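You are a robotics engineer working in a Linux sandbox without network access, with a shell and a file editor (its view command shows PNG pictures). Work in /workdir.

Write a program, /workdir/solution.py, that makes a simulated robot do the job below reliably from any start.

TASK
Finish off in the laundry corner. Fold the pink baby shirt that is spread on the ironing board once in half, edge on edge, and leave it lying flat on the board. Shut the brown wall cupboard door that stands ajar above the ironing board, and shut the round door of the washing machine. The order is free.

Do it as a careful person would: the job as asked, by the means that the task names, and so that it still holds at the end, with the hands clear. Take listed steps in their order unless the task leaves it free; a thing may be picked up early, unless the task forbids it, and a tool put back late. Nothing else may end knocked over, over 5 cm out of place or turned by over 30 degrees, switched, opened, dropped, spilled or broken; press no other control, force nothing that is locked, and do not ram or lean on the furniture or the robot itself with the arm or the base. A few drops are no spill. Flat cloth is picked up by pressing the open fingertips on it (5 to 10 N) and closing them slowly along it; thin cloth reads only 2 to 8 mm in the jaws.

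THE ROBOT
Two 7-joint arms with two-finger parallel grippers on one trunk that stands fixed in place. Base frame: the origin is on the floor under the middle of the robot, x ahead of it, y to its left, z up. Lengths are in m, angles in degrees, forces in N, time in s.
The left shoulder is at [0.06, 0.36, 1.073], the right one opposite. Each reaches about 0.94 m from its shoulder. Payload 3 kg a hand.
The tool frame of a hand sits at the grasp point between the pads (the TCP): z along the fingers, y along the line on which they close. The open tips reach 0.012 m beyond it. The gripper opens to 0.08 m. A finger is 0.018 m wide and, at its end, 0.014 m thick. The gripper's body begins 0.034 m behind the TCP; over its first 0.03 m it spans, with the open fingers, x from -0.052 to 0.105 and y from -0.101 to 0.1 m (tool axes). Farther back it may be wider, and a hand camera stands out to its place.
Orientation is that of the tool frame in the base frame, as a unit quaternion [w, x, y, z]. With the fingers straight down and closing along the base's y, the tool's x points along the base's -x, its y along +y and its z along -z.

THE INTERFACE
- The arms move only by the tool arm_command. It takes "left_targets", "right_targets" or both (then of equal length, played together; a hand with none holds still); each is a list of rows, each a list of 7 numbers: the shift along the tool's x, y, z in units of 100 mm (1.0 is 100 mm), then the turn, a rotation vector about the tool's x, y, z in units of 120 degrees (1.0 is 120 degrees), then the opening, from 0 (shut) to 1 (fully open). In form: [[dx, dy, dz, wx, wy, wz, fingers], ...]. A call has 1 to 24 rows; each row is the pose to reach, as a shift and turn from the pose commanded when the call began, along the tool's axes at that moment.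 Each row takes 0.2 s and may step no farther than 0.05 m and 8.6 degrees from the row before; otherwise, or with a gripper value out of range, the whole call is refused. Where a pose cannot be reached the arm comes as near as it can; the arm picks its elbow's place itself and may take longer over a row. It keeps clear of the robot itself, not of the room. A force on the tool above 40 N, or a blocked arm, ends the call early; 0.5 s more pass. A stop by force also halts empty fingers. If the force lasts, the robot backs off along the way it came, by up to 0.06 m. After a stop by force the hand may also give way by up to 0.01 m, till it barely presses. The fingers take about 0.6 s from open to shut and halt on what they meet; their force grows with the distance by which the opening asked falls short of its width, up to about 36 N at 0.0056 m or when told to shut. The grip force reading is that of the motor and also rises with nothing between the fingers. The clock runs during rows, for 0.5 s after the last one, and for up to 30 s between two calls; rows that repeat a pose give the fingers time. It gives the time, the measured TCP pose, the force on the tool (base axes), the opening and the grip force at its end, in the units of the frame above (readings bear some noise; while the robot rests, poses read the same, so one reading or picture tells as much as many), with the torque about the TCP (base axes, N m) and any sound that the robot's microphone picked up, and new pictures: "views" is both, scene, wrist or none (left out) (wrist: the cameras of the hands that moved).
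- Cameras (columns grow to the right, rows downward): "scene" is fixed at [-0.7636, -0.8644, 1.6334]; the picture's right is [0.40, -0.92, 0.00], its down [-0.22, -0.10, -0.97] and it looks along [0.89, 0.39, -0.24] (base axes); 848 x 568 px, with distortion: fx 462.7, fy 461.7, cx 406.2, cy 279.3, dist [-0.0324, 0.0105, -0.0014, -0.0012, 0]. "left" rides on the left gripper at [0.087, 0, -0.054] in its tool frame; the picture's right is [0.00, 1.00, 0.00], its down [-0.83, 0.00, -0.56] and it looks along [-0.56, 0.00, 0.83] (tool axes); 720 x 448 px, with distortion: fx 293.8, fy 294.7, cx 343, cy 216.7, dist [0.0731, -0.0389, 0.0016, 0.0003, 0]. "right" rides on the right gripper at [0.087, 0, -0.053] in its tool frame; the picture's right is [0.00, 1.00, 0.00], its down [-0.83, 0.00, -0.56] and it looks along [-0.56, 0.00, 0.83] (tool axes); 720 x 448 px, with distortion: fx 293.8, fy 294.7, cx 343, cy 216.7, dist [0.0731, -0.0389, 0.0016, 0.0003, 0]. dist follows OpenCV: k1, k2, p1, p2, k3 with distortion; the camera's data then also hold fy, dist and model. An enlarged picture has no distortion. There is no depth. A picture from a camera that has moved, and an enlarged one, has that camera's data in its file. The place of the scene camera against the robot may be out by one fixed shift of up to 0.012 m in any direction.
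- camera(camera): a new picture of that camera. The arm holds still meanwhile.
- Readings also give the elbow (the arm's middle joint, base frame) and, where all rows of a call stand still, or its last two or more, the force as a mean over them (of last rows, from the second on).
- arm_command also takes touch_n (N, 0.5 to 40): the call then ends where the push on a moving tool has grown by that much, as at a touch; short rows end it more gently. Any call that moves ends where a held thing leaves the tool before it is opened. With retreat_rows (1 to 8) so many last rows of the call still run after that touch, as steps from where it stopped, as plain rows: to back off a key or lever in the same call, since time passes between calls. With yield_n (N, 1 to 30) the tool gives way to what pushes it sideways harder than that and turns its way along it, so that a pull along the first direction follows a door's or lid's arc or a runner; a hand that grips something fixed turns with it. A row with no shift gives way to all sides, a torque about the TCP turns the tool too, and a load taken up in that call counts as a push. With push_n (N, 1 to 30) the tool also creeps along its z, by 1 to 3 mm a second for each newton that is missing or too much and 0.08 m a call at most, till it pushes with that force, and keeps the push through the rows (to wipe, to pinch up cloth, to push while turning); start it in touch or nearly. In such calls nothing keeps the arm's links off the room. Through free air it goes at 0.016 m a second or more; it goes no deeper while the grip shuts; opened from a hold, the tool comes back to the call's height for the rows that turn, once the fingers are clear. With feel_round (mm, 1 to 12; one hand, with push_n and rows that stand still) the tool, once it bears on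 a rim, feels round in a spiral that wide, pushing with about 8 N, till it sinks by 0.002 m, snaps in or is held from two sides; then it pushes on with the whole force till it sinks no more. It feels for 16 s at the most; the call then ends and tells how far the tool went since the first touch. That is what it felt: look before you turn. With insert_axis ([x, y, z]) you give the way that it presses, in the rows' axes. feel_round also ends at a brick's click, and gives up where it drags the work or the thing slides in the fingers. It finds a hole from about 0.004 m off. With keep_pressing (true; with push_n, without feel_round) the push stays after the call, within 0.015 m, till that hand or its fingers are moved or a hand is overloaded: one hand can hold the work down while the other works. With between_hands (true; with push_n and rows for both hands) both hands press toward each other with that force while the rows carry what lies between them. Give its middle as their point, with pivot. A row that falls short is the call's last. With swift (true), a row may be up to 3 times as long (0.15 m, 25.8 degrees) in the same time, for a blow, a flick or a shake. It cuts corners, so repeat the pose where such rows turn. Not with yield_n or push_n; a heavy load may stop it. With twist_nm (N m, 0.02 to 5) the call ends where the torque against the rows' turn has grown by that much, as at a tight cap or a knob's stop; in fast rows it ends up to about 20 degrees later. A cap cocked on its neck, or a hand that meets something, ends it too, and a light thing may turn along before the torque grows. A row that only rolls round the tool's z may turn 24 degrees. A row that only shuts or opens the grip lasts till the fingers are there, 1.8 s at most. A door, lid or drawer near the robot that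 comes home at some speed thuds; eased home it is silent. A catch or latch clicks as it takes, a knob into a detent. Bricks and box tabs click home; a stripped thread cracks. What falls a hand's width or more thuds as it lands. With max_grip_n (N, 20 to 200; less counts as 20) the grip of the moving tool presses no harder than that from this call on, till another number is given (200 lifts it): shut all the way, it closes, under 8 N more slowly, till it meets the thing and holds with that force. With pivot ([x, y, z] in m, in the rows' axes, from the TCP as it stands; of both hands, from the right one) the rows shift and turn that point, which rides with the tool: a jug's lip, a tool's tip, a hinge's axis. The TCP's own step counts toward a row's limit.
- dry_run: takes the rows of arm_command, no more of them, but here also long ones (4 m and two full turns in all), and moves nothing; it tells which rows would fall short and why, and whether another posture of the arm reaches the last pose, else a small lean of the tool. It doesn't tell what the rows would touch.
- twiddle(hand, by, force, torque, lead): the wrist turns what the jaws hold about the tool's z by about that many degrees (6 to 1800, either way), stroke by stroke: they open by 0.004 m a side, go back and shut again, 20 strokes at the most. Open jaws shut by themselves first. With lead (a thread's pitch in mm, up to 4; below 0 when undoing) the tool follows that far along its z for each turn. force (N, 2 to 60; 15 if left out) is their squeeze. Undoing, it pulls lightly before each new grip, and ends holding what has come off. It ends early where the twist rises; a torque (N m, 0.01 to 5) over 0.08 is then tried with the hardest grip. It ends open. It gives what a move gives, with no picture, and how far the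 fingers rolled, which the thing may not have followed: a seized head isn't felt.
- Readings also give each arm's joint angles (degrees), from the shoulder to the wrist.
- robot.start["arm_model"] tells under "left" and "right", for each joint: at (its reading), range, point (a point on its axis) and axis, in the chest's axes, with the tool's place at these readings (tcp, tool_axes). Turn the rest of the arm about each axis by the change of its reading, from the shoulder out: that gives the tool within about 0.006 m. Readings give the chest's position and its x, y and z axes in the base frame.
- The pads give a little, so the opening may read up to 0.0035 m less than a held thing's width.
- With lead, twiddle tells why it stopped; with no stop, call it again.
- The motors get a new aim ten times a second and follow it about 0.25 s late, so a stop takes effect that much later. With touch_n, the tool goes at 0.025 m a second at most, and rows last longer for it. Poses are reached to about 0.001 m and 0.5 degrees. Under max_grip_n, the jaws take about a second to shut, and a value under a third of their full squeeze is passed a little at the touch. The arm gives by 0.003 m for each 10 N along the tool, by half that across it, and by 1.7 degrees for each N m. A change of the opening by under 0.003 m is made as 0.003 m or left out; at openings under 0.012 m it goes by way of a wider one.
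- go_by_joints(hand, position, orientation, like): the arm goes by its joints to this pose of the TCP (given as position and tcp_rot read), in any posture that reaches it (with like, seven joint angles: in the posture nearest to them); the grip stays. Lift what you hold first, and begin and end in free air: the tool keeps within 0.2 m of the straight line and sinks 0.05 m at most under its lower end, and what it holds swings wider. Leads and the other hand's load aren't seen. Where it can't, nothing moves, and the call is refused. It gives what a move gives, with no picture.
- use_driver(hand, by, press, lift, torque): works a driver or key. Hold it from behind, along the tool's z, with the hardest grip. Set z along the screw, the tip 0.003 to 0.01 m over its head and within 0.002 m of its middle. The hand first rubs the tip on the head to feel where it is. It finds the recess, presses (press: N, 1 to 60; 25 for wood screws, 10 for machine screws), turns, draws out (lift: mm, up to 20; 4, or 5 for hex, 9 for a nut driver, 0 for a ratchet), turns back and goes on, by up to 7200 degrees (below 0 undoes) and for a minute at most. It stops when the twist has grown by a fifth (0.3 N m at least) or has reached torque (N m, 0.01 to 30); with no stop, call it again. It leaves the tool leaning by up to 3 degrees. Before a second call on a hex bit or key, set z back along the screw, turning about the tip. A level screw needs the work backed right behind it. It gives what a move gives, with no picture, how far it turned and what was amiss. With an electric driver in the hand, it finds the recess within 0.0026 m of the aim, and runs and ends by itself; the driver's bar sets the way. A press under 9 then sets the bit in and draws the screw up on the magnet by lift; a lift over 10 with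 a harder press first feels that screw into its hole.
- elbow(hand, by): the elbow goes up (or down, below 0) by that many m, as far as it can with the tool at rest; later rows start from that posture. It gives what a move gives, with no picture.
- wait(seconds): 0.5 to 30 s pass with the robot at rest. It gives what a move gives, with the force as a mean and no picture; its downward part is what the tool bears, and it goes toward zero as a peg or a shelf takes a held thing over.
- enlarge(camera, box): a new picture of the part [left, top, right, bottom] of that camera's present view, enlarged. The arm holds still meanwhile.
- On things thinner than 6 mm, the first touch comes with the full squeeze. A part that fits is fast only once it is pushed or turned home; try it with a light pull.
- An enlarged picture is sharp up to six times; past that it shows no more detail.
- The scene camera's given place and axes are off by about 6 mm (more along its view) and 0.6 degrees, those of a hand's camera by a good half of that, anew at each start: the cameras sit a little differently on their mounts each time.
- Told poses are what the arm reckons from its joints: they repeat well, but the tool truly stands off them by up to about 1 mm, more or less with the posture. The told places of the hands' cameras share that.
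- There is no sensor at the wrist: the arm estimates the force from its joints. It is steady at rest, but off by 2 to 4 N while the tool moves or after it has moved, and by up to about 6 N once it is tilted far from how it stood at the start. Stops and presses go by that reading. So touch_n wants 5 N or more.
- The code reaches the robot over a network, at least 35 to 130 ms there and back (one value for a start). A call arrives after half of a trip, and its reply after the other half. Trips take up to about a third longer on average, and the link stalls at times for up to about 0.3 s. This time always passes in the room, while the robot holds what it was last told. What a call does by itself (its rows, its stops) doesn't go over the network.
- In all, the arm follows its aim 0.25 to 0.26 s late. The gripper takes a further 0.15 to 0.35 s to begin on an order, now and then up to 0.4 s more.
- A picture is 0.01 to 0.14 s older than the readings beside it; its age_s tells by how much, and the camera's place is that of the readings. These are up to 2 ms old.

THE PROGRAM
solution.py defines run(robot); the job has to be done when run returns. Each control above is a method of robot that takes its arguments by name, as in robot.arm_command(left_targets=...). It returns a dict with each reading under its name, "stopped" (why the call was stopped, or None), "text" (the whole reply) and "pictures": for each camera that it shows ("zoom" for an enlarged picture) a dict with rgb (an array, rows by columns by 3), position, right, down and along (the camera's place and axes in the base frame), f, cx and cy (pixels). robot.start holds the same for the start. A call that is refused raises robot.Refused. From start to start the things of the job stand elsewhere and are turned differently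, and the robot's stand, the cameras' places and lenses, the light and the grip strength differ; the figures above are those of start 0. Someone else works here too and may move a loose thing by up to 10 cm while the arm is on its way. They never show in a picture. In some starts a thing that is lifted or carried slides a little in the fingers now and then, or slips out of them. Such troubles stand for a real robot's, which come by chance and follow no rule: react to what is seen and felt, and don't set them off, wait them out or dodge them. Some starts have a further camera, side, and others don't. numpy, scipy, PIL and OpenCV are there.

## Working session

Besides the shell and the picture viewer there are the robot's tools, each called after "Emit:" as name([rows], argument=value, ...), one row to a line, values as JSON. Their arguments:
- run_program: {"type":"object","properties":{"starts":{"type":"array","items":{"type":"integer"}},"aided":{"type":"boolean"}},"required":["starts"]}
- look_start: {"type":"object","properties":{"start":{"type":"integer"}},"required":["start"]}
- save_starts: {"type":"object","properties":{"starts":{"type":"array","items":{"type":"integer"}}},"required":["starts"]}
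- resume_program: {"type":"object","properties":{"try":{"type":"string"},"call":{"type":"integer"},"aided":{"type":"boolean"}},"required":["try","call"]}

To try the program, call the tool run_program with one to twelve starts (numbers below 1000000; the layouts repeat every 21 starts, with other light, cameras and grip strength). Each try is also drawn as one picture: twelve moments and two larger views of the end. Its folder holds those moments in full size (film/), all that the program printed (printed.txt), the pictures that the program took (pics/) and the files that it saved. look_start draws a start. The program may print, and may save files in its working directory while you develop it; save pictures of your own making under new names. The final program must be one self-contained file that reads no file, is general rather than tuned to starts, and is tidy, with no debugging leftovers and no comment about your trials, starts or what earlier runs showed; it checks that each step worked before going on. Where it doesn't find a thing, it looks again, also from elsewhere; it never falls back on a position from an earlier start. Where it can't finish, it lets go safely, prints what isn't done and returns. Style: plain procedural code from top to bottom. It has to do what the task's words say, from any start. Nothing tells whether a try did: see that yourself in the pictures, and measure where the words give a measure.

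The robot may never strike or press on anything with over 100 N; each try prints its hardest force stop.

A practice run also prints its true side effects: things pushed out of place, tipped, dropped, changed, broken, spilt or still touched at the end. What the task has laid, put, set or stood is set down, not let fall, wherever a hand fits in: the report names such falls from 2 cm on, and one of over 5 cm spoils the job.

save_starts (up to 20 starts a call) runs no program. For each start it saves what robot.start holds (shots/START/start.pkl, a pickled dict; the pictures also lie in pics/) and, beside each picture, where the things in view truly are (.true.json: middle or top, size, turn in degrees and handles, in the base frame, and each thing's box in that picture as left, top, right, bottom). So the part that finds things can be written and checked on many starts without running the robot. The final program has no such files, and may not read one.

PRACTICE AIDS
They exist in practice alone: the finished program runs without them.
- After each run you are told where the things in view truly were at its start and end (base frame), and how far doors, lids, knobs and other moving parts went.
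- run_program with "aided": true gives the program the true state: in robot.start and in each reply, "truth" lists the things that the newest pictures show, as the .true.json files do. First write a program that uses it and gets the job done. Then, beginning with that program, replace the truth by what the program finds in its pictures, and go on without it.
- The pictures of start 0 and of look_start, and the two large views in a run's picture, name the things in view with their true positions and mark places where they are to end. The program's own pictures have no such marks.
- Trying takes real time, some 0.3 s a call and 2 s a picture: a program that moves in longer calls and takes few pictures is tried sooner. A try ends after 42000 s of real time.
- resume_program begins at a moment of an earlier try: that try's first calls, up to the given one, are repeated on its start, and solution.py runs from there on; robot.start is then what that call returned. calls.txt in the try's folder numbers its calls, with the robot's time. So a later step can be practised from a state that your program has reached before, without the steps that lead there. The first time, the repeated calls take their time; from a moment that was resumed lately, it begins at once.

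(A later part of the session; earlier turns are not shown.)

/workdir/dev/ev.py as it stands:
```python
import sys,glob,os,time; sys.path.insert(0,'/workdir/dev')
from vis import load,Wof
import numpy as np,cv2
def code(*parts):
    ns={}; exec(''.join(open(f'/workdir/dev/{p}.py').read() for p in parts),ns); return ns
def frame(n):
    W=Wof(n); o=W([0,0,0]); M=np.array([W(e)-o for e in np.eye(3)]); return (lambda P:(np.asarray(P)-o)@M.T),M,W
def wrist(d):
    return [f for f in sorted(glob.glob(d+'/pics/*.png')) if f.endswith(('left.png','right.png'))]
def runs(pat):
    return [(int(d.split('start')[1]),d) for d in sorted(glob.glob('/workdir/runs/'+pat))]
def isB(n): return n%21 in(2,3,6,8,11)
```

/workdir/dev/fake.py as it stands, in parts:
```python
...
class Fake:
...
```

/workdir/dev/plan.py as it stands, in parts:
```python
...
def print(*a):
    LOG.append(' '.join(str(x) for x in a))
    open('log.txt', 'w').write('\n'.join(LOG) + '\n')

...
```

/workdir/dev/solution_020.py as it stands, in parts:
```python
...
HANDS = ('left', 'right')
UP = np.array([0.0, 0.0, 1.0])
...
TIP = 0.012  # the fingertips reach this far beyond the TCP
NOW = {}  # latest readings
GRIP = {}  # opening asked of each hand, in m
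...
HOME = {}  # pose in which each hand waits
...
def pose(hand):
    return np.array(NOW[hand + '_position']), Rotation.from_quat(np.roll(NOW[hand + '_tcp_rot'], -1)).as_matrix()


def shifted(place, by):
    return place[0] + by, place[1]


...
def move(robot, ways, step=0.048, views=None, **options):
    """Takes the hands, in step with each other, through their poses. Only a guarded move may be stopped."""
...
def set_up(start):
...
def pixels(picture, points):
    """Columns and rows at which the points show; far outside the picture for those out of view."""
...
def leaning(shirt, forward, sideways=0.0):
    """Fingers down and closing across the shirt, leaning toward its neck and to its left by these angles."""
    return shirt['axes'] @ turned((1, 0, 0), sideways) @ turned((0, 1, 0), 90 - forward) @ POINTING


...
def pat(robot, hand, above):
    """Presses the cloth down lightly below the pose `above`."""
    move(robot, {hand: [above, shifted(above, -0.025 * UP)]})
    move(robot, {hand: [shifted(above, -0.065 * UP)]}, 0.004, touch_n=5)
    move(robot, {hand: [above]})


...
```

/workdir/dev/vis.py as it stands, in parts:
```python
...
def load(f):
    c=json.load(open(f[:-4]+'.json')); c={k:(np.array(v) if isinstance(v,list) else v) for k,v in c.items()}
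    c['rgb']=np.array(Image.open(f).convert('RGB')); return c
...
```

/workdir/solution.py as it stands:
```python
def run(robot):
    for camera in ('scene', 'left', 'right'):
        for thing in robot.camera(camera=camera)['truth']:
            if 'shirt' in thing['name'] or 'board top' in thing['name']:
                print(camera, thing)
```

Emit:
resume_program(try="020_start196", call=67, aided=true)

```text
start 196: the program ran to its end; ended at 180 s after 3 calls; force stops 0; side effects: none; picture: runs/022_start196/film.png
truly, at the start (base frame, m): mending cupboard left door middle [0.397, -0.411, 1.774], turned to 25.0 degrees (shut 0.0, open 100.0); washing machine door middle [0.745, 0.337, 0.442], turned to 30.0 degrees (shut 0.0, open 130.0); pink baby shirt middle [0.418, -0.56, 0.88], its own corners [[0.389, -0.347, 0.882], [0.205, -0.53, 0.881], [0.26, -0.801, 0.882], [0.66, -0.402, 0.882]], 100% lying open; ironing board top top [0.362, -0.599, 0.879], turned -135.0 degrees; green clothes peg middle [0.522, -0.55, 1.525], turned -134.0 degrees; yellow clothes peg middle [0.556, -0.514, 1.525], turned -134.0 degrees; green clothes peg middle [0.54, -0.534, 1.525], turned -139.0 degrees; yellow clothes peg middle [0.572, -0.5, 1.525], turned -137.0 degrees; blue clothes peg middle [0.591, -0.485, 1.525], turned -133.0 degrees; blue clothes peg middle [0.604, -0.464, 1.525], turned -137.0 degrees; red clothes peg middle [0.624, -0.451, 1.525], turned -132.0 degrees; tape roll middle [0.415, -0.654, 1.527], turned -132.0 degrees; red clothes peg middle [0.641, -0.431, 1.525], turned -135.0 degrees; green clothes peg middle [0.586, -0.586, 1.525], turned -133.0 degrees; green clothes peg middle [0.569, -0.603, 1.525], turned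 -135.0 degrees; yellow clothes peg middle [0.609, -0.567, 1.525], turned -131.0 degrees
truly, at the end (base frame, m): mending cupboard left door middle [0.446, -0.48, 1.774], turned to 0.0 degrees (shut 0.0, open 100.0); washing machine door middle [0.811, 0.232, 0.442], turned to 0.0 degrees (shut 0.0, open 130.0); pink baby shirt middle [0.436, -0.536, 0.882], its own corners [[0.307, -0.42, 0.891], [0.3, -0.43, 0.88], [0.351, -0.706, 0.882], [0.352, -0.696, 0.891]], 55% lying open; ironing board top top [0.362, -0.599, 0.879], turned -135.0 degrees; washing machine program dial middle [0.811, 0.243, 0.776], turned to 0.0 degrees (shut 0.0, open 315.0)
truly, parts that move: mending cupboard left door turns from 0 (shut) to 100 (open) degrees: 25 at the start, 0 to 25 on the way, 0 at the end; washing machine door turns from 0 (shut) to 130 (open) degrees: 30 at the start, 0 to 30 on the way, 0 at the end; washing machine program dial turns from 0 (shut) to 315 (open) degrees: 0 at the start, 0 to 0 on the way, 0 at the end; washing machine power button slides from 0 (shut) to 2 (open) mm: -0 at the start, -0 to -0 on the way, -0 at the end; washing machine start button slides from 0 (shut) to 2 (open) mm: -0 at the start, -0 to -0 on the way, -0 at the end; washing machine drum turns from 0 (shut) to 120 (open) degrees: 0 at the start, 0 to 0 on the way, 0 at the end; washing machine soap drawer slides from 0 (shut) to 200 (open) mm: 0 at the start, 0 to 0 on the way, 0 at the end
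scene {'name': 'pink baby shirt', 'centre': [0.436, -0.536, 0.882], 'corners': [[0.595, -0.555, 0.886], [0.393, -0.341, 0.884], [0.3, -0.43, 0.88], [0.351, -0.706, 0.882]], 'top_z': 0.904, 'own_corners': [[0.307, -0.42, 0.891], [0.3, -0.43, 0.88], [0.351, -0.706, 0.882], [0.352, -0.696, 0.891]], 'lies_open': 0.55}
scene {'name': 'ironing board top', 'top': [0.362, -0.599, 0.879], 'size': [0.688, 0.34], 'yaw': -135.0}
left {'name': 'pink baby shirt', 'centre': [0.436, -0.536, 0.882], 'corners': [[0.595, -0.555, 0.886], [0.393, -0.341, 0.884], [0.3, -0.43, 0.88], [0.351, -0.706, 0.882]], 'top_z': 0.904, 'own_corners': [[0.307, -0.42, 0.891], [0.3, -0.43, 0.88], [0.351, -0.706, 0.882], [0.352, -0.696, 0.891]], 'lies_open': 0.55}
left {'name': 'ironing board top', 'top': [0.362, -0.599, 0.879], 'size': [0.688, 0.34], 'yaw': -135.0}
right {'name': 'pink baby shirt', 'centre': [0.436, -0.536, 0.882], 'corners': [[0.595, -0.555, 0.886], [0.393, -0.341, 0.884], [0.3, -0.43, 0.88], [0.351, -0.706, 0.882]], 'top_z': 0.904, 'own_corners': [[0.307, -0.42, 0.891], [0.3, -0.43, 0.88], [0.351, -0.706, 0.882], [0.352, -0.696, 0.891]], 'lies_open': 0.55}
right {'name': 'ironing board top', 'top': [0.362, -0.599, 0.879], 'size': [0.688, 0.34], 'yaw': -135.0}
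```

Emit:
resume_program(try="020_start213", call=70, aided=true)

```text
start 213: the program ran to its end; ended at 210 s after 3 calls; force stops 1, the hardest at 40 N; side effects: none; picture: runs/023_start213/film.png
truly, at the start (base frame, m): mending cupboard left door middle [0.571, 0.29, 1.774], turned to 25.0 degrees (shut 0.0, open 100.0); washing machine door middle [0.289, 1.065, 0.442], turned to 30.0 degrees (shut 0.0, open 130.0); pink baby shirt middle [0.692, 0.2, 0.88], its own corners [[0.52, 0.33, 0.882], [0.52, 0.07, 0.881], [0.751, -0.083, 0.882], [0.751, 0.483, 0.882]], 100% lying open; ironing board top top [0.68, 0.132, 0.879], turned -90.0 degrees
truly, at the end (base frame, m): mending cupboard left door middle [0.655, 0.275, 1.774], turned to 0.0 degrees (shut 0.0, open 100.0); washing machine door middle [0.409, 1.038, 0.442], turned to 0.0 degrees (shut 0.0, open 130.0); pink baby shirt middle [0.689, 0.307, 0.882], its own corners [[0.519, 0.327, 0.88], [0.515, 0.321, 0.894], [0.748, 0.487, 0.888], [0.752, 0.48, 0.881]], 55% lying open; ironing board top top [0.68, 0.132, 0.879], turned -90.0 degrees
truly, parts that move: mending cupboard left door turns from 0 (shut) to 100 (open) degrees: 25 at the start, 0 to 25 on the way, 0 at the end; washing machine door turns from 0 (shut) to 130 (open) degrees: 30 at the start, -0 to 30 on the way, 0 at the end; mending cupboard right door turns from 0 (shut) to 100 (open) degrees: 0 at the start, 0 to 0 on the way, 0 at the end; washing machine program dial turns from 0 (shut) to 315 (open) degrees: 0 at the start, 0 to 0 on the way, 0 at the end; washing machine power button slides from 0 (shut) to 2 (open) mm: -0 at the start, -0 to -0 on the way, -0 at the end; washing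 machine start button slides from 0 (shut) to 2 (open) mm: -0 at the start, -0 to -0 on the way, -0 at the end; washing machine drum turns from 0 (shut) to 120 (open) degrees: 0 at the start, 0 to 0 on the way, 0 at the end; washing machine soap drawer slides from 0 (shut) to 200 (open) mm: 0 at the start, 0 to 0 on the way, 0 at the end
scene {'name': 'pink baby shirt', 'centre': [0.689, 0.307, 0.882], 'corners': [[0.815, 0.207, 0.885], [0.748, 0.487, 0.888], [0.519, 0.327, 0.88], [0.52, 0.201, 0.888]], 'top_z': 0.894, 'own_corners': [[0.519, 0.327, 0.88], [0.515, 0.321, 0.894], [0.748, 0.487, 0.888], [0.752, 0.48, 0.881]], 'lies_open': 0.55}
scene {'name': 'ironing board top', 'top': [0.68, 0.132, 0.879], 'size': [0.688, 0.34], 'yaw': -90.0}
left {'name': 'pink baby shirt', 'centre': [0.689, 0.307, 0.882], 'corners': [[0.815, 0.207, 0.885], [0.748, 0.487, 0.888], [0.519, 0.327, 0.88], [0.52, 0.201, 0.888]], 'top_z': 0.894, 'own_corners': [[0.519, 0.327, 0.88], [0.515, 0.321, 0.894], [0.748, 0.487, 0.888], [0.752, 0.48, 0.881]], 'lies_open': 0.55}
left {'name': 'ironing board top', 'top': [0.68, 0.132, 0.879], 'size': [0.688, 0.34], 'yaw': -90.0}
right {'name': 'pink baby shirt', 'centre': [0.689, 0.307, 0.882], 'corners': [[0.815, 0.207, 0.885], [0.748, 0.487, 0.888], [0.519, 0.327, 0.88], [0.52, 0.201, 0.888]], 'top_z': 0.894, 'own_corners': [[0.519, 0.327, 0.88], [0.515, 0.321, 0.894], [0.748, 0.487, 0.888], [0.752, 0.48, 0.881]], 'lies_open': 0.55}
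right {'name': 'ironing board top', 'top': [0.68, 0.132, 0.879], 'size': [0.688, 0.34], 'yaw': -90.0}
```

```bash
cd /workdir; cp dev/solution_020.py solution.py; for f in dev/t6.py dev/t7.py; do echo "--- $f"; cat $f | head -60; done; ls runs | tail -30 | tr '\n' ' '; echo; sed -n 150,235p dev/p6_fold.py
```

```text
--- dev/t6.py
# what limits the washer push
import sys,time,itertools; sys.path.insert(0,'/workdir/dev')
from fake import *
from ev import frame
n=int(sys.argv[1])
ns={}; exec(open('/workdir/solution.py').read(),ns); f=Fake(n,ns); B,M,W=frame(n); Q=M.T
globals().update({k:v for k,v in ns.items() if not k.startswith('__')})
set_up(f.start); survey(f); print(ARM['left']['range'].T)
note_board(dict(origin=W([.52,.2,.885]),axes=Q,points=np.array([[.32,0,0]])))
ROOM['cupboard']=box(W([.646,.471,1.512]),Q,(-0.04,-1.5,0),(0.5,1.5,1))
def detail(way):
    q=np.array([NOW['left_joint angles']]); b=kinematics('left',q)[:2]; worst={}
    for leg,pl in enumerate(way):
        e=[pl[0][None],pl[1][None]]; c=steps_between(b,e,.06,14)
        for i in range(c):
            q,miss=follow('left',blend(b,e,(i+1)/c),q); ch=balls('left',q)
            d={'elbow':.004*(q[0,3]-32),'miss':.004-miss[0]+.05,'own':least_gap(ch[:,15:],RADII[15:],ch[:,:8],RADII[:8])[0]}
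            lo,hi=ARM['left']['range'].T; d['limit']=.004*np.minimum(q-lo,hi-q).min()
            for name,(centre,axes,half) in ROOM.items():
                if name=='door' and leg>2: continue
                out=np.abs((ch-centre)@axes)-half; g=(np.linalg.norm(np.maximum(out,0),axis=-1)+np.minimum(out.max(-1),0)-RADII)[0]; g[-8:]+=.03; d[name]=g[6:].min()
            for k,v in d.items():
                if v<worst.get(k,(9,))[0]: worst[k]=(round(float(v),3),leg)
        b=e
    return {k:v for k,v in worst.items() if v[0]<.04}
for hx,hy,hz in ((.381,1.277,.443),(.365,1.275,.443),(.365,1.29,.43),(.395,1.29,.43)):
  drum=dict(centre=W([hx+.05,hy-.24,hz])); ROOM['washer']=box(drum['centre'],Q,(-0.04,-0.3,-1),(0.6,0.3,0.55))
  door=dict(origin=W([hx,hy,hz]),axes=Q,angle=30.,side=-1,reach=.24,radius=.17)
  ROOM['door'] = box(door['origin'], swung(door, door['angle']), (-0.02, 0, -0.23),(0.06, 2 * door['side'] * door['reach'], 0.23))
  for beta in (37,45,53):
    rim=door['radius']+.015; spot=np.array([-.006,-(door['reach']+rim*np.cos(np.radians(beta))),rim*np.sin(np.radians(beta))])
    def touching(tool, angle, off=0.0):
        r = swung(door, .3 * angle) @ tool
        return door['origin'] + swung(door, angle) @ (spot - (off, 0, 0)) - TIP * r[:, 2], r
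    opts=list(itertools.product((35,45),(0,-25,25),(0,-15,15),[(0,0,.25),(-.05,0,.25),(-.05,-.1,.25),(-.05,.1,.25)]))
    ways=[]
    for pitch,lean,yaw,aside in opts:
        tool=turned(UP,yaw)@turned((1, 0, 0), lean) @ turned((0, 1, 0), pitch) @ POINTING
        before = touching(tool, door['angle'], 0.05); far = shifted(before, door['axes'] @ aside)
        arc = [touching(tool, angle) for angle in np.linspace(door['angle'], 0, 4)]
        ways.append(outing('left', [far, before, *arc, touching(tool, 0, 0.06), far]))
    room = np.minimum(rehearse([{'left': way[:3]} for way in ways]), rehearse([{'left': way} for way in ways], 'door'))
    plain=np.where([o[2]==0 for o in opts],room,-9)
    for i in {plain.argmax(),room.argmax()}: print((hx,hy,hz),beta,opts[i],round(room[i],3),detail(ways[i]))
--- dev/t7.py
# planner test with true geometry in place of perception: t3.py start[,dy,turn] ...
import sys,time; sys.path.insert(0,'/workdir/dev')
from fake import *
from ev import frame,cv2
half=[(.52,.13),(.73,.13),(.678,.275),(.751,.283),(.82,.13),(.84,.045),(.825,0)]
poly=np.array(half+[(x,-y) for x,y in half[-2::-1]]); im=np.zeros((300,500),np.uint8); cv2.fillPoly(im,[np.round((poly+(0,.3))/.002).astype(np.int32)],1)
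yy,xx=np.nonzero(im); base=np.c_[xx*.002-.68,yy*.002-.3,0*xx]
for arg in sys.argv[1:]:
    n,fault=arg.split(','); n=int(n); dy=turn=0
    ns={}; exec(open('/workdir/solution.py').read(),ns); f=Fake(n,ns); B,M,W=frame(n); Q=M.T; st={'c':0,'h':0,'f':0}
    cl=(base@ns['turned']((0,0,1),turn).T+(.68,.2+dy,.882))@M+W([0,0,0])
    ns['find_cloth']=lambda p: cl if p else None
    def cup(p,a):
        st['c']+=1; return dict(origin=W([.646,.471,1.512]),axes=Q,angle=25. if st['c']==1 else 0,side=-1,width=.39) if p else None
    def drum(p,hint=None):
        if hint is None and n%21 in(2,3,6,8,11) and abs(p[0]['position'][1])<.5: return None
        return dict(centre=W([.427,1.038,.443]),heading=np.arctan2(Q[1,0],Q[0,0]),radius=.169,values=1)
    def hatch(p,dr):
        st['h']+=1; return dict(origin=W([.381,1.277,.443]),axes=Q,angle=30. if st['h']==1 else 0,side=-1,reach=.239,radius=.172)
    ns.update(find_cupboard=cup,find_drum=drum,find_hatch=hatch,outline_shift=lambda p,s,spot:np.zeros(3),is_folded=lambda *a:True)
    f.verbose=0; cnt={'n':0}
    if fault.startswith('slip'):
        real=ns['carry']
        def carry(robot,hands,places):
            cnt['n']+=1; return real(robot,hands,places) and cnt['n']!=int(fault[4:])
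        ns['carry']=carry
    if fault.startswith('moved'):
        def osh(p,s,spot):
            cnt['n']+=1; return None if cnt['n']==int(fault[5:]) else np.zeros(3)
        ns['outline_shift']=osh
    if fault=='nohold': ns['holds']=lambda h:False
    if fault=='refuse':
        def no(**k): raise f.Refused('no')
        f.go_by_joints=no
    if fault.startswith('stop'):
        real_cmd=f.arm_command
        def cmd(**k):
            cnt['n']+=1; r=real_cmd(**k)
            return dict(r,stopped='force') if cnt['n']==int(fault[4:]) else r
        f.arm_command=cmd
    f.r['text']='click'; t=time.time(); ns['run'](f)
    print('==',arg,'sim',round(f.t,1),'cpu',round(time.time()-t,1),'arm gap',round(f.worst,3),[l.split()[2:4] for l in ns['LOG'] if 'push ' in l])
    print('    home',[round(float(np.linalg.norm(ns['pose'](h)[0]-ns['HOME'][h][0])),3) for h in ('left','right')],'pats',sum('] pat' in l for l in ns['LOG']))
018_start174 018_start176 018_start179 019_start180 019_start181 019_start182 019_start183 019_start184 019_start185 019_start186 019_start188 019_start191 019_start192 019_start195 019_start197 020_start189 020_start190 020_start193 020_start194 020_start196 020_start198 020_start199 020_start200 020_start201 020_start212 020_start213 020_start216 021_start201 022_start196 023_start213 
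        if all(map(holds, hands)):
            raise
        move(robot, ways, 0.02)
    DBG('carried', [NOW[hand + '_gripper_width'] for hand in hands])
    return all(map(holds, hands))


def pat(robot, hand, above):
    """Presses the cloth down lightly below the pose `above`."""
    move(robot, {hand: [above, shifted(above, -0.025 * UP)]})
    move(robot, {hand: [shifted(above, -0.065 * UP)]}, 0.004, touch_n=5)
    DBG('pat', pose(hand)[0], above[0])
    move(robot, {hand: [above]})


def is_folded(cloth, shirt):
    """Whether the cloth now has the area, the length and the width of half the shirt."""
    folded, spread = (np.ptp(np.percentile(points[:, :2], (0.5, 99.5), axis=0), axis=0)
                      for points in ((cloth - shirt['origin']) @ shirt['axes'], shirt['points']))
    DBG('result', len(cloth) / len(shirt['points']), folded, spread)
    return 0.44 < len(cloth) / len(shirt['points']) < 0.6 and np.abs(folded - spread * (1, 0.5)).max() < 0.03


def fold_shirt(robot, shirt):
    """Lays one side of the shirt on the other, one hand at the cuff and one at the hem's corner."""
    for aside in (0, 0.1, -0.1):
        cloth = view_cloth(robot, shirt, aside)
        seen = None if cloth is None else shirt_shape(cloth)
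        DBG('shirt', seen and (seen['origin'], seen['asymmetry'], len(cloth)))
        if seen and seen['asymmetry'] < 0.002:
            break
    else:
        raise RuntimeError('no spread shirt is in sight')
    shirt.update(seen)
    note_board(shirt)
    fold = plan_fold(shirt)
    cuff_hand, hem_hand = hands = fold['hands']
    waiting = fold['first'][1]

    GRIP[cuff_hand] = GRIP[hem_hand] = GAP
    move(robot, {hand: [place] for hand, place in zip(hands, fold['first'])})
    cuff = pinch(robot, cuff_hand, shirt, fold, 'cuff')
    stages = fold_stages(shirt, fold, cuff, pinch_pose(shirt, fold, 'hem'))
    try:
        if not fold['slide'] and not carry(robot, [cuff_hand], stages['sleeve up']):
            raise RuntimeError('the cuff slipped out of the fingers')
        stages = fold_stages(shirt, fold, cuff, pinch(robot, hem_hand, shirt, fold, 'hem'))
    except RuntimeError:
        move(robot, {hem_hand: [shifted(pose(hem_hand), 0.02 * UP), waiting]})
        carry(robot, [cuff_hand], [shifted(cuff, 0.005 * UP)])
        raise
    if fold['slide']:
        move(robot, {hand: [shifted(pose(hand), 0.006 * UP)] for hand in hands})
    rising = ('slid', 'sleeve up', 'peak') if fold['slide'] else ('peak',)
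    held = all(carry(robot, hands, stages[name]) for name in rising)

    # Cloth that has slipped out of one hand is laid back by the other, to begin again.
    hem_down, cuff_down = ('hem down', 'cuff down') if held else ('sleeve up', 'slid')
    carry(robot, hands, stages[hem_down])
    let_go(robot, hem_hand)
    move(robot, {hem_hand: [waiting]})
    carry(robot, [cuff_hand], stages[cuff_down])
    let_go(robot, cuff_hand)
    DBG('before pat', top_of(robot, cuff_hand))
    if held:
        pat(robot, cuff_hand, stages['over shoulder'][0])  # no hand has drawn the cloth flat beside the neck
    DBG('after pat', top_of(robot, cuff_hand))
    move(robot, {hand: [HOME[hand]] for hand in hands})
    for hand in hands:
        restore_posture(robot, hand)
    if not held:
        raise RuntimeError('the cloth slipped out of the fingers')
    views = (view_cloth(robot, shirt, aside) for aside in (0, -0.1 * fold['side']))
    return any(cloth is not None and is_folded(cloth, shirt) for cloth in views)


# ---------------------------------------------------------------- the job

def survey(robot):
    """Lowers the hands to where they wait. Each camera's pictures from before and after make a pair."""
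    pictures = move(robot, {hand: [HOME[hand]] for hand in HANDS}, views='wrist')['pictures']
    for hand in HANDS:
        ARM[hand]['waiting angles'] = np.array(NOW[hand + '_joint angles'])
    return [[pictures[hand], robot.start['pictures'][hand]] for hand in HANDS]
```

```bash
cd /workdir; cat dev/ev.py; sed -n 1,200p dev/fake.py
```

```text
import sys,glob,os,time; sys.path.insert(0,'/workdir/dev')
from vis import load,Wof
import numpy as np,cv2
def code(*parts):
    ns={}; exec(''.join(open(f'/workdir/dev/{p}.py').read() for p in parts),ns); return ns
def frame(n):
    W=Wof(n); o=W([0,0,0]); M=np.array([W(e)-o for e in np.eye(3)]); return (lambda P:(np.asarray(P)-o)@M.T),M,W
def wrist(d):
    return [f for f in sorted(glob.glob(d+'/pics/*.png')) if f.endswith(('left.png','right.png'))]
def runs(pat):
    return [(int(d.split('start')[1]),d) for d in sorted(glob.glob('/workdir/runs/'+pat))]
def isB(n): return n%21 in(2,3,6,8,11)
# kinematic stand-in for the robot: checks row limits and reach, no contacts
import pickle,numpy as np,time
from scipy.spatial.transform import Rotation as Rot
class Fake:
    class Refused(Exception): pass
    def __init__(s,n,ns):
        s.start=pickle.load(open(f'/workdir/shots/{n}/start.pkl','rb')); s.ns=ns; s.r=dict(s.start); s.t=0; s.worst=1; s.where=None
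    def arm_command(s,**k):
        ns=s.ns; r=dict(s.r); r['stopped']=None; rows={h:k[h+'_targets'] for h in('left','right') if h+'_targets' in k}
        n=len(next(iter(rows.values()))); assert 1<=n<=24; s.t+=.2*n+.5
        q={h:np.array([r[h+'_joint angles']],float) for h in('left','right')}; base={}
        for h in rows:
            w,x,y,z=r[h+'_tcp_rot']; base[h]=(np.array(r[h+'_position']),Rot.from_quat([x,y,z,w]).as_matrix()); last=np.zeros(6)
            for row in rows[h]:
                row=np.array(row); assert np.linalg.norm(row[:3]-last[:3])<=.5001 and (Rot.from_rotvec(row[3:6]*2.094).inv()*Rot.from_rotvec(last[3:]*2.094)).magnitude()<=np.radians(8.6) and 0<=row[6]<=1; last=row[:6]
        r['pictures']={}
        for i in range(n):
            for h in rows:
                row=np.array(rows[h][i]); p0,R0=base[h]; p=p0+R0@row[:3]*.1; R=R0@Rot.from_rotvec(row[3:6]*np.radians(120)).as_matrix()
                if 'touch_n' in k and .85<p[2]<.894: p[2]=.894; r['stopped']='touch'
                for _ in range(2): q[h],e=ns['follow'](h,(p[None],R[None]),q[h])
                if e[0]>.002: print('SHORT',h,round(s.t,1),i,e)
                x,y,z,w=Rot.from_matrix(R).as_quat(); r[h+'_position']=p.tolist(); r[h+'_tcp_rot']=[w,x,y,z]; r[h+'_joint angles']=np.round(q[h][0],1).tolist(); r[h+'_gripper_width']=max(.003,row[6]*.08)
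                off,ax=ns['MOUNT'][h]; A=R@ax; r['pictures'][h]=dict(s.start['pictures'][h],position=p+R@off,right=A[:,0],down=A[:,1],along=A[:,2])
            A,B=ns['balls']('left',q['left'])[0],ns['balls']('right',q['right'])[0]; Rr=ns['RADII']
            D=np.linalg.norm(A[:,None]-B,axis=-1)-Rr[:,None]-Rr
            if D.min()<s.worst: s.worst=D.min(); s.where=(round(s.t,1),i,n,np.unravel_index(D.argmin(),D.shape))
        for h in rows: r[h+'_elbow']=np.round(ns['kinematics'](h,q[h])[2][0,3],3).tolist()
        r['time']=s.t; s.r=r; return r
    def go_by_joints(s,hand,position,orientation,like):
        if getattr(s,'verbose',1): print('joints',hand,s.r[hand+'_joint angles'])
        r=dict(s.r); ns=s.ns; r[hand+'_joint angles']=list(like); r[hand+'_position']=position; r[hand+'_tcp_rot']=orientation; s.r=r; s.t+=2; return r
```

```bash
cd /workdir; for d in runs/018_start174 runs/018_start176 runs/018_start179 runs/018_start1[5-7]*; do [ -f $d/log.txt ] && { echo $d; grep -i -E 'fold|pat' $d/log.txt | cut -c1-260; }; done 2>/dev/null | head -60; sed -n 1,40p dev/vis.py
```

```text
runs/018_start174
[146] folds [(-1, 'left', 0, 0, 0.043)] best 0 0 0.04312
[184] before pat [(0.898, 0.55, [[0.52, 0.328, 0.88], [0.517, 0.324, 0.89], [0.74, 0.482, 0.891], [0.752, 0.48, 0.882]])]
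[188] pat [0.79  0.25  0.895] [0.789 0.25  0.943]
[189] after pat [(0.898, 0.55, [[0.52, 0.328, 0.88], [0.517, 0.324, 0.89], [0.74, 0.482, 0.891], [0.752, 0.48, 0.882]])]
runs/018_start176
[148] folds [(-1, 'left', 0, 0, 0.043)] best 0 0 0.04312
[191] before pat [(0.895, 0.55, [[0.519, 0.328, 0.88], [0.521, 0.339, 0.887], [0.749, 0.493, 0.885], [0.753, 0.479, 0.881]])]
[195] pat [0.794 0.252 0.895] [0.794 0.252 0.943]
[196] after pat [(0.897, 0.55, [[0.519, 0.328, 0.88], [0.521, 0.339, 0.887], [0.749, 0.493, 0.885], [0.753, 0.479, 0.881]])]
runs/018_start179
[150] folds [(-1, 'left', 0, 0, 0.043)] best 0 0 0.04312
[187] before pat [(0.894, 0.56, [[0.519, 0.329, 0.88], [0.524, 0.346, 0.889], [0.749, 0.494, 0.884], [0.752, 0.481, 0.881]])]
[191] pat [0.798 0.253 0.895] [0.798 0.253 0.943]
[192] after pat [(0.894, 0.56, [[0.519, 0.329, 0.88], [0.524, 0.346, 0.889], [0.749, 0.494, 0.884], [0.752, 0.481, 0.881]])]
runs/018_start153
[150] folds [(-1, 'left', 0, 0, 0.043)] best 0 0 0.04312
[190] before pat [(0.899, 0.54, [[0.52, 0.33, 0.88], [0.52, 0.329, 0.892], [0.748, 0.482, 0.89], [0.752, 0.48, 0.882]])]
[195] pat [0.795 0.247 0.896] [0.795 0.247 0.943]
[196] after pat [(0.894, 0.54, [[0.52, 0.33, 0.88], [0.52, 0.329, 0.892], [0.748, 0.482, 0.89], [0.752, 0.48, 0.882]])]
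runs/018_start158
[152] folds [(-1, 'left', 0, 0, 0.043)] best 0 0 0.04312
[194] before pat [(0.899, 0.53, [[0.519, 0.326, 0.88], [0.526, 0.324, 0.897], [0.748, 0.478, 0.89], [0.752, 0.481, 0.882]])]
[198] pat [0.795 0.247 0.897] [0.794 0.246 0.943]
[199] after pat [(0.898, 0.53, [[0.519, 0.326, 0.88], [0.526, 0.324, 0.898], [0.748, 0.478, 0.89], [0.752, 0.481, 0.882]])]
runs/018_start160
[113] folds [(1, 'right', 0, 0.1, 0.002), (1, 'right', 0, 0.14, 0.03), (1, 'right', 0, 0.17, 0.03), (1, 'right', 0, 0.21, 0.002)] best 0.14 0 0.03013
[154] before pat [(0.901, 0.55, [[0.308, -0.431, 0.895], [0.299, -0.435, 0.884], [0.354, -0.709, 0.882], [0.36, -0.699, 0.89]])]
[159] pat [ 0.558 -0.566  0.895] [ 0.558 -0.566  0.943]
[161] after pat [(0.896, 0.55, [[0.308, -0.431, 0.895], [0.299, -0.435, 0.884], [0.354, -0.709, 0.882], [0.36, -0.699, 0.89]])]
runs/018_start162
[117] folds [(1, 'right', 0, 0.1, 0.002), (1, 'right', 0, 0.14, 0.029), (1, 'right', 0, 0.17, 0.029), (1, 'right', 0, 0.21, -0.002)] best 0.14 0 0.02943
[156] before pat [(0.9, 0.55, [[0.297, -0.441, 0.888], [0.299, -0.423, 0.88], [0.345, -0.7, 0.882], [0.353, -0.703, 0.891]])]
[161] pat [ 0.555 -0.569  0.895] [ 0.554 -0.569  0.943]
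[162] after pat [(0.9, 0.56, [[0.297, -0.441, 0.888], [0.299, -0.423, 0.88], [0.345, -0.7, 0.882], [0.353, -0.703, 0.891]])]
runs/018_start167
[117] folds [(1, 'right', 0, 0.1, -0.004), (1, 'right', 0, 0.14, 0.025), (1, 'right', 0, 0.17, 0.032), (1, 'right', 0, 0.21, -0.008)] best 0.14 0 0.02546
[158] before pat [(0.896, 0.57, [[0.288, -0.448, 0.888], [0.299, -0.427, 0.88], [0.351, -0.7, 0.881], [0.344, -0.713, 0.887]])]
[163] pat [ 0.548 -0.571  0.895] [ 0.547 -0.57   0.943]
[164] after pat [(0.895, 0.57, [[0.288, -0.448, 0.888], [0.299, -0.427, 0.88], [0.351, -0.7, 0.881], [0.344, -0.713, 0.887]])]
runs/018_start173
[118] folds [(1, 'right', 0, 0.1, 0.002), (1, 'right', 0, 0.14, 0.033), (1, 'right', 0, 0.17, 0.034), (1, 'right', 0, 0.21, -0.006)] best 0.14 0 0.0326
[160] before pat [(0.898, 0.56, [[0.294, -0.441, 0.888], [0.299, -0.427, 0.88], [0.351, -0.7, 0.881], [0.35, -0.708, 0.89]])]
[165] pat [ 0.55  -0.569  0.895] [ 0.551 -0.57   0.943]
[165] after pat [(0.894, 0.57, [[0.294, -0.441, 0.888], [0.299, -0.427, 0.88], [0.351, -0.7, 0.881], [0.35, -0.708, 0.89]])]
runs/018_start174
[146] folds [(-1, 'left', 0, 0, 0.043)] best 0 0 0.04312
[184] before pat [(0.898, 0.55, [[0.52, 0.328, 0.88], [0.517, 0.324, 0.89], [0.74, 0.482, 0.891], [0.752, 0.48, 0.882]])]
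[188] pat [0.79  0.25  0.895] [0.789 0.25  0.943]
[189] after pat [(0.898, 0.55, [[0.52, 0.328, 0.88], [0.517, 0.324, 0.89], [0.74, 0.482, 0.891], [0.752, 0.48, 0.882]])]
runs/018_start176
[148] folds [(-1, 'left', 0, 0, 0.043)] best 0 0 0.04312
[191] before pat [(0.895, 0.55, [[0.519, 0.328, 0.88], [0.521, 0.339, 0.887], [0.749, 0.493, 0.885], [0.753, 0.479, 0.881]])]
[195] pat [0.794 0.252 0.895] [0.794 0.252 0.943]
[196] after pat [(0.897, 0.55, [[0.519, 0.328, 0.88], [0.521, 0.339, 0.887], [0.749, 0.493, 0.885], [0.753, 0.479, 0.881]])]
runs/018_start179
[150] folds [(-1, 'left', 0, 0, 0.043)] best 0 0 0.04312
[187] before pat [(0.894, 0.56, [[0.519, 0.329, 0.88], [0.524, 0.346, 0.889], [0.749, 0.494, 0.884], [0.752, 0.481, 0.881]])]
[191] pat [0.798 0.253 0.895] [0.798 0.253 0.943]
[192] after pat [(0.894, 0.56, [[0.519, 0.329, 0.88], [0.524, 0.346, 0.889], [0.749, 0.494, 0.884], [0.752, 0.481, 0.881]])]
import json,numpy as np,cv2
from PIL import Image
def load(f):
    c=json.load(open(f[:-4]+'.json')); c={k:(np.array(v) if isinstance(v,list) else v) for k,v in c.items()}
    c['rgb']=np.array(Image.open(f).convert('RGB')); return c
def project(c,P):
    d=np.asarray(P,float)-c['position']; z=d@c['along']; zz=np.where(z>1e-3,z,1e-3)
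    x=d@c['right']/zz; y=d@c['down']/zz
    k1,k2,p1,p2,k3=c.get('dist',np.zeros(5)); r2=x*x+y*y; g=1+k1*r2+k2*r2*r2
    u=c['cx']+c['f']*(x*g+2*p1*x*y+p2*(r2+2*x*x)); v=c['cy']+c.get('fy',c['f'])*(y*g+p1*(r2+2*y*y)+2*p2*x*y)
    bad=(z<1e-3)|(r2>2.4)
    return np.stack([np.where(bad,-1e4,u),np.where(bad,-1e4,v)],-1)
def ortho(c,W,z,xr=(0.45,0.9),yr=(-0.15,0.6),res=0.001):
    X,Y=np.meshgrid(np.arange(xr[1],xr[0],-res),np.arange(yr[1],yr[0],-res),indexing='ij')
    P=np.stack([X,Y,np.full_like(X,z)],-1)
    o=W([0,0,0]); A=np.array([W(e)-o for e in np.eye(3)])
    uv=project(c,P@A+o).astype(np.float32)
    return cv2.remap(c['rgb'],uv[...,0],uv[...,1],cv2.INTER_CUBIC)
def WB(p): return np.asarray(p,float)
def WA(p):
    s=np.sqrt(.5); return np.array([[s,s,0],[-s,s,0],[0,0,1]])@(np.asarray(p,float)-[0,.3,0])
def Wof(start): return WB if start%21 in(2,3,6,8,11) else WA
def ray(c,uv):
    K=np.array([[c['f'],0,c['cx']],[0,c.get('fy',c['f']),c['cy']],[0,0,1.]])
    n=cv2.undistortPoints(np.array(uv,float).reshape(-1,1,2),K,np.array(c.get('dist',np.zeros(5)),float))[:,0]
    return n[:,:1]*c['right']+n[:,1:]*c['down']+c['along']
def onz(c,uv,z):
    d=ray(c,uv); return c['position']+d*((z-c['position'][2])/d[:,2:])
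def onx(c,uv,x):
    d=ray(c,uv); return c['position']+d*((x-c['position'][0])/d[:,:1])
```

```bash
cd /workdir; cat > dev/probe_pat.py <<'E'

def run(robot):
    import pickle
    from PIL import Image
    B = abs(robot.start['left_position'][0] - 0.573) > 0.05 if False else None
    truth = lambda: [t for t in robot.camera(camera='scene')['truth'] if 'shirt' in t['name']][0]
    first = truth()
    B = first['centre'][1] > 0
    set_up(pickle.loads(STARTS[bool(B)]))
    NOW.update(robot.start)
    for hand in HANDS:
        HOME[hand] = pose(hand)
    s = np.sqrt(.5)
    Q = np.eye(3) if B else np.array([[s, s, 0], [-s, s, 0], [0, 0, 1]])
    origin = np.array([.52, .2, .881]) if B else Q @ np.array([.52, -.1, .881])
    shirt = dict(origin=origin, axes=Q)
    side, slide = (-1, 0) if B else (1, .14)
    cuff_hand, hem_hand = HANDS if B else HANDS[::-1]
    def report(name):
        t = truth()
        print(name, t['top_z'], t['lies_open'], np.round((np.array(t['own_corners']) - origin) @ Q, 3).tolist())
    def shot(hand, name, target):
        pic = robot.camera(camera=hand)['pictures'][hand]
        Image.fromarray(pic['rgb']).save(name + '.png')
    def zoom(name):
        pic = robot.camera(camera='scene')['pictures']['scene']
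        u, v = pixels(pic, np.array(first['centre'])[None])
        u, v = int(u[0]), int(v[0])
        Image.fromarray(robot.enlarge(camera='scene', box=[u - 70, v - 40, u + 70, v + 40])['pictures']['zoom']['rgb']).save(name + '.png')
    report('end')
    zoom('zoom_before')
    waiting = origin + Q @ (-0.13, side * 0.27, 0.15), leaning(shirt, 25)
    GRIP[cuff_hand] = GRIP[hem_hand] = 0
    over_cuff = origin + Q @ (0.195, side * (slide - 0.279 + 0.018), TIP + 0.05), leaning(shirt, 0, side * 10)
    move(robot, {cuff_hand: [shifted(over_cuff, 0.05 * UP)], hem_hand: [waiting]})
    move(robot, {cuff_hand: [over_cuff]})
    shot(cuff_hand, 'cuff_before', None)
    pat(robot, cuff_hand, over_cuff)
    shot(cuff_hand, 'cuff_after', None)
    report('cuff patted')
    move(robot, {cuff_hand: [shifted(over_cuff, 0.1 * UP)]})
    over_hem = origin + Q @ (0.02, side * (slide - 0.13 + 0.018), TIP + 0.05), leaning(shirt, 25, -side * 10)
    move(robot, {hem_hand: [over_hem]})
    shot(hem_hand, 'hem_before', None)
    pat(robot, hem_hand, over_hem)
    shot(hem_hand, 'hem_after', None)
    report('hem patted')
    move(robot, {hem_hand: [waiting]})
    move(robot, {hand: [HOME[hand]] for hand in HANDS})
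    zoom('zoom_after')
    report('last')
E
cat > dev/mkprobe.py <<'E'
import pickle,sys,numpy as np
def slim(n):
    s=pickle.load(open(f'/workdir/shots/{n}/start.pkl','rb'))
    s={k:v for k,v in s.items() if k not in('truth','text')}
    s['pictures']={h:{k:np.asarray(v).tolist() for k,v in p.items() if k!='rgb'} for h,p in s['pictures'].items()}
    return pickle.dumps(s)
src=open('/workdir/dev/solution_020.py').read()
open('/workdir/solution.py','w').write(src+f'\nSTARTS={{False:{slim(0)!r},True:{slim(3)!r}}}\n'+open(sys.argv[1]).read())
E
python3 dev/mkprobe.py dev/probe_pat.py
cat > /tmp/chk.py <<'E'
import sys; sys.path.insert(0,'/workdir/dev')
from fake import *
import os; os.makedirs('/tmp/chk',exist_ok=True); os.chdir('/tmp/chk')
for n in (0,3):
    ns={}; exec(open('/workdir/solution.py').read(),ns); f=Fake(n,ns)
    ns['set_up'](f.start); ns['survey'](f); real=f.start; f.start=dict(f.r,pictures=real['pictures'])
    c=[.69,.3,.88] if n==3 else [.43,-.53,.88]
    f.camera=lambda camera:dict(truth=[dict(name='shirt',centre=c,top_z=0,lies_open=0,own_corners=[c])],pictures=real['pictures'])
    f.enlarge=lambda **k:dict(pictures={'zoom':real['pictures']['scene']})
    ns['run'](f); print(n,f.worst,f.where)
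E
python3 /tmp/chk.py
```

```text
end 0 0 [[0.159, 0.029, -0.001]]
cuff patted 0 0 [[0.159, 0.029, -0.001]]
hem patted 0 0 [[0.159, 0.029, -0.001]]
last 0 0 [[0.159, 0.029, -0.001]]
0 0.04078205328495699 (13.0, 6, 7, (np.int64(15), np.int64(5)))
end 0 0 [[0.17, 0.1, -0.001]]
cuff patted 0 0 [[0.17, 0.1, -0.001]]
hem patted 0 0 [[0.17, 0.1, -0.001]]
last 0 0 [[0.17, 0.1, -0.001]]
3 0.11030812673044091 (12.6, 7, 9, (np.int64(9), np.int64(18)))
```

Emit:
resume_program(try="020_start213", call=70, aided=true)

```text
start 213: the program ran to its end; ended at 235 s after 25 calls; force stops 0; side effects: none; picture: runs/024_start213/film.png
truly, at the start (base frame, m): mending cupboard left door middle [0.571, 0.29, 1.774], turned to 25.0 degrees (shut 0.0, open 100.0); washing machine door middle [0.289, 1.065, 0.442], turned to 30.0 degrees (shut 0.0, open 130.0); pink baby shirt middle [0.692, 0.2, 0.88], its own corners [[0.52, 0.33, 0.882], [0.52, 0.07, 0.881], [0.751, -0.083, 0.882], [0.751, 0.483, 0.882]], 100% lying open; ironing board top top [0.68, 0.132, 0.879], turned -90.0 degrees
truly, at the end (base frame, m): mending cupboard left door middle [0.655, 0.275, 1.774], turned to 0.0 degrees (shut 0.0, open 100.0); washing machine door middle [0.409, 1.038, 0.442], turned to 0.0 degrees (shut 0.0, open 130.0); pink baby shirt middle [0.689, 0.307, 0.882], its own corners [[0.519, 0.327, 0.88], [0.515, 0.323, 0.894], [0.749, 0.487, 0.888], [0.752, 0.48, 0.881]], 55% lying open; ironing board top top [0.68, 0.132, 0.879], turned -90.0 degrees
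truly, parts that move: mending cupboard left door turns from 0 (shut) to 100 (open) degrees: 25 at the start, 0 to 25 on the way, 0 at the end; washing machine door turns from 0 (shut) to 130 (open) degrees: 30 at the start, 0 to 30 on the way, 0 at the end
end 0.894 0.55 [[-0.001, 0.127, -0.001], [-0.005, 0.121, 0.013], [0.228, 0.287, 0.007], [0.232, 0.28, 0.0]]
cuff patted 0.894 0.55 [[-0.001, 0.127, -0.001], [-0.005, 0.121, 0.013], [0.229, 0.287, 0.007], [0.232, 0.28, 0.0]]
hem patted 0.894 0.55 [[-0.001, 0.127, -0.001], [-0.005, 0.123, 0.013], [0.229, 0.287, 0.007], [0.232, 0.28, 0.0]]
last 0.894 0.55 [[-0.001, 0.127, -0.001], [-0.005, 0.123, 0.013], [0.229, 0.287, 0.007], [0.232, 0.28, 0.0]]
```

Emit:
resume_program(try="020_start196", call=67, aided=true)

```text
start 196: the program ran to its end; ended at 204 s after 25 calls; force stops 0; side effects: none; picture: runs/025_start196/film.png
truly, at the start (base frame, m): mending cupboard left door middle [0.397, -0.411, 1.774], turned to 25.0 degrees (shut 0.0, open 100.0); washing machine door middle [0.745, 0.337, 0.442], turned to 30.0 degrees (shut 0.0, open 130.0); pink baby shirt middle [0.418, -0.56, 0.88], its own corners [[0.389, -0.347, 0.882], [0.205, -0.53, 0.881], [0.26, -0.801, 0.882], [0.66, -0.402, 0.882]], 100% lying open; ironing board top top [0.362, -0.599, 0.879], turned -135.0 degrees; green clothes peg middle [0.522, -0.55, 1.525], turned -134.0 degrees; yellow clothes peg middle [0.556, -0.514, 1.525], turned -134.0 degrees; green clothes peg middle [0.54, -0.534, 1.525], turned -139.0 degrees; yellow clothes peg middle [0.572, -0.5, 1.525], turned -137.0 degrees; blue clothes peg middle [0.591, -0.485, 1.525], turned -133.0 degrees; blue clothes peg middle [0.604, -0.464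, 1.525], turned -137.0 degrees; red clothes peg middle [0.624, -0.451, 1.525], turned -132.0 degrees; tape roll middle [0.415, -0.654, 1.527], turned -132.0 degrees; red clothes peg middle [0.641, -0.431, 1.525], turned -135.0 degrees; green clothes peg middle [0.586, -0.586, 1.525], turned -133.0 degrees; green clothes peg middle [0.569, -0.603, 1.525], turned -135.0 degrees; yellow clothes peg middle [0.609, -0.567, 1.525], turned -131.0 degrees
truly, at the end (base frame, m): mending cupboard left door middle [0.446, -0.48, 1.774], turned to 0.0 degrees (shut 0.0, open 100.0); washing machine door middle [0.811, 0.232, 0.442], turned to 0.0 degrees (shut 0.0, open 130.0); pink baby shirt middle [0.436, -0.536, 0.882], its own corners [[0.306, -0.421, 0.89], [0.3, -0.43, 0.88], [0.351, -0.706, 0.882], [0.352, -0.698, 0.89]], 56% lying open; ironing board top top [0.362, -0.599, 0.879], turned -135.0 degrees; washing machine program dial middle [0.811, 0.243, 0.776], turned to 0.0 degrees (shut 0.0, open 315.0)
truly, parts that move: mending cupboard left door turns from 0 (shut) to 100 (open) degrees: 25 at the start, 0 to 25 on the way, 0 at the end; washing machine door turns from 0 (shut) to 130 (open) degrees: 30 at the start, 0 to 30 on the way, 0 at the end; washing machine program dial turns from 0 (shut) to 315 (open) degrees: 0 at the start, 0 to 0 on the way, 0 at the end; washing machine start button slides from 0 (shut) to 2 (open) mm: -0 at the start, -0 to -0 on the way, -0 at the end
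end 0.904 0.55 [[-0.006, 0.02, 0.01], [-0.004, 0.008, -0.001], [0.227, -0.151, 0.001], [0.221, -0.143, 0.01]]
cuff patted 0.898 0.55 [[-0.006, 0.02, 0.01], [-0.004, 0.008, -0.001], [0.227, -0.151, 0.001], [0.222, -0.145, 0.009]]
hem patted 0.898 0.56 [[-0.006, 0.019, 0.009], [-0.004, 0.008, -0.001], [0.227, -0.151, 0.001], [0.222, -0.145, 0.009]]
last 0.898 0.56 [[-0.006, 0.019, 0.009], [-0.004, 0.008, -0.001], [0.227, -0.151, 0.001], [0.222, -0.145, 0.009]]
```

Emit:
resume_program(try="020_start201", call=77, aided=true)

```text
start 201: the program ran to its end; ended at 228 s after 25 calls; force stops 0; side effects: none; picture: runs/026_start201/film.png
truly, at the start (base frame, m): mending cupboard left door middle [0.397, -0.411, 1.774], turned to 25.0 degrees (shut 0.0, open 100.0); washing machine door middle [0.745, 0.337, 0.442], turned to 30.0 degrees (shut 0.0, open 130.0); pink baby shirt middle [0.418, -0.56, 0.88], its own corners [[0.389, -0.347, 0.882], [0.205, -0.53, 0.881], [0.26, -0.801, 0.882], [0.66, -0.402, 0.882]], 100% lying open; ironing board top top [0.362, -0.599, 0.879], turned -135.0 degrees; yellow clothes peg middle [0.556, -0.514, 1.525], turned -134.0 degrees; yellow clothes peg middle [0.572, -0.5, 1.525], turned -137.0 degrees; blue clothes peg middle [0.591, -0.485, 1.525], turned -133.0 degrees; blue clothes peg middle [0.604, -0.464, 1.525], turned -137.0 degrees; red clothes peg middle [0.624, -0.451, 1.525], turned -132.0 degrees; red clothes peg middle [0.641, -0.431, 1.525], turned -135.0 degrees
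truly, at the end (base frame, m): mending cupboard left door middle [0.446, -0.48, 1.774], turned to 0.0 degrees (shut 0.0, open 100.0); washing machine door middle [0.811, 0.232, 0.442], turned to 0.0 degrees (shut 0.0, open 130.0); pink baby shirt middle [0.434, -0.537, 0.883], its own corners [[0.312, -0.426, 0.896], [0.305, -0.425, 0.888], [0.352, -0.702, 0.881], [0.352, -0.707, 0.89]], 54% lying open; ironing board top top [0.362, -0.599, 0.879], turned -135.0 degrees; washing machine program dial middle [0.811, 0.243, 0.776], turned to 0.0 degrees (shut 0.0, open 315.0)
truly, parts that move: mending cupboard left door turns from 0 (shut) to 100 (open) degrees: 25 at the start, 0 to 25 on the way, 0 at the end; washing machine door turns from 0 (shut) to 130 (open) degrees: 30 at the start, 0 to 30 on the way, 0 at the end; washing machine program dial turns from 0 (shut) to 315 (open) degrees: 0 at the start, 0 to 0 on the way, 0 at the end; washing machine start button slides from 0 (shut) to 2 (open) mm: -0 at the start, -0 to -0 on the way, -0 at the end
end 0.91 0.54 [[0.005, 0.022, 0.02], [-0.004, 0.015, 0.007], [0.225, -0.147, 0.0], [0.226, -0.15, 0.01]]
cuff patted 0.91 0.54 [[0.005, 0.022, 0.02], [-0.004, 0.015, 0.007], [0.225, -0.147, 0.0], [0.229, -0.151, 0.009]]
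hem patted 0.901 0.54 [[0.002, 0.019, 0.015], [-0.004, 0.015, 0.007], [0.225, -0.147, 0.0], [0.229, -0.151, 0.009]]
last 0.901 0.54 [[0.002, 0.019, 0.015], [-0.004, 0.015, 0.007], [0.225, -0.147, 0.0], [0.229, -0.151, 0.009]]
```

```bash
cd /workdir; cp dev/solution_020.py solution.py; python3 - <<'E'
from PIL import Image
import glob
rows=[]
for d in ('runs/025_start196','runs/026_start201'):
    r=[]
    for n in ('cuff_before','cuff_after','hem_before','hem_after'):
        f=glob.glob(d+'/**/'+n+'.png',recursive=True)[0]
        r.append(Image.open(f).crop((190,60,500,330)).resize((400,348),Image.LANCZOS))
    z=[Image.open(glob.glob(d+'/**/'+n+'.png',recursive=True)[0]).resize((800,457)) for n in ('zoom_before','zoom_after')]
    rows.append((r,z))
W=Image.new('RGB',(1600,2*(348+300)))
for i,(r,z) in enumerate(rows):
    for j,im in enumerate(r): W.paste(im,(400*j,i*648))
    for j,im in enumerate(z): W.paste(im.crop((0,80,800,380)),(800*j,i*648+348))
W.save('view/b.png')
E
```

```text
(no output)
```

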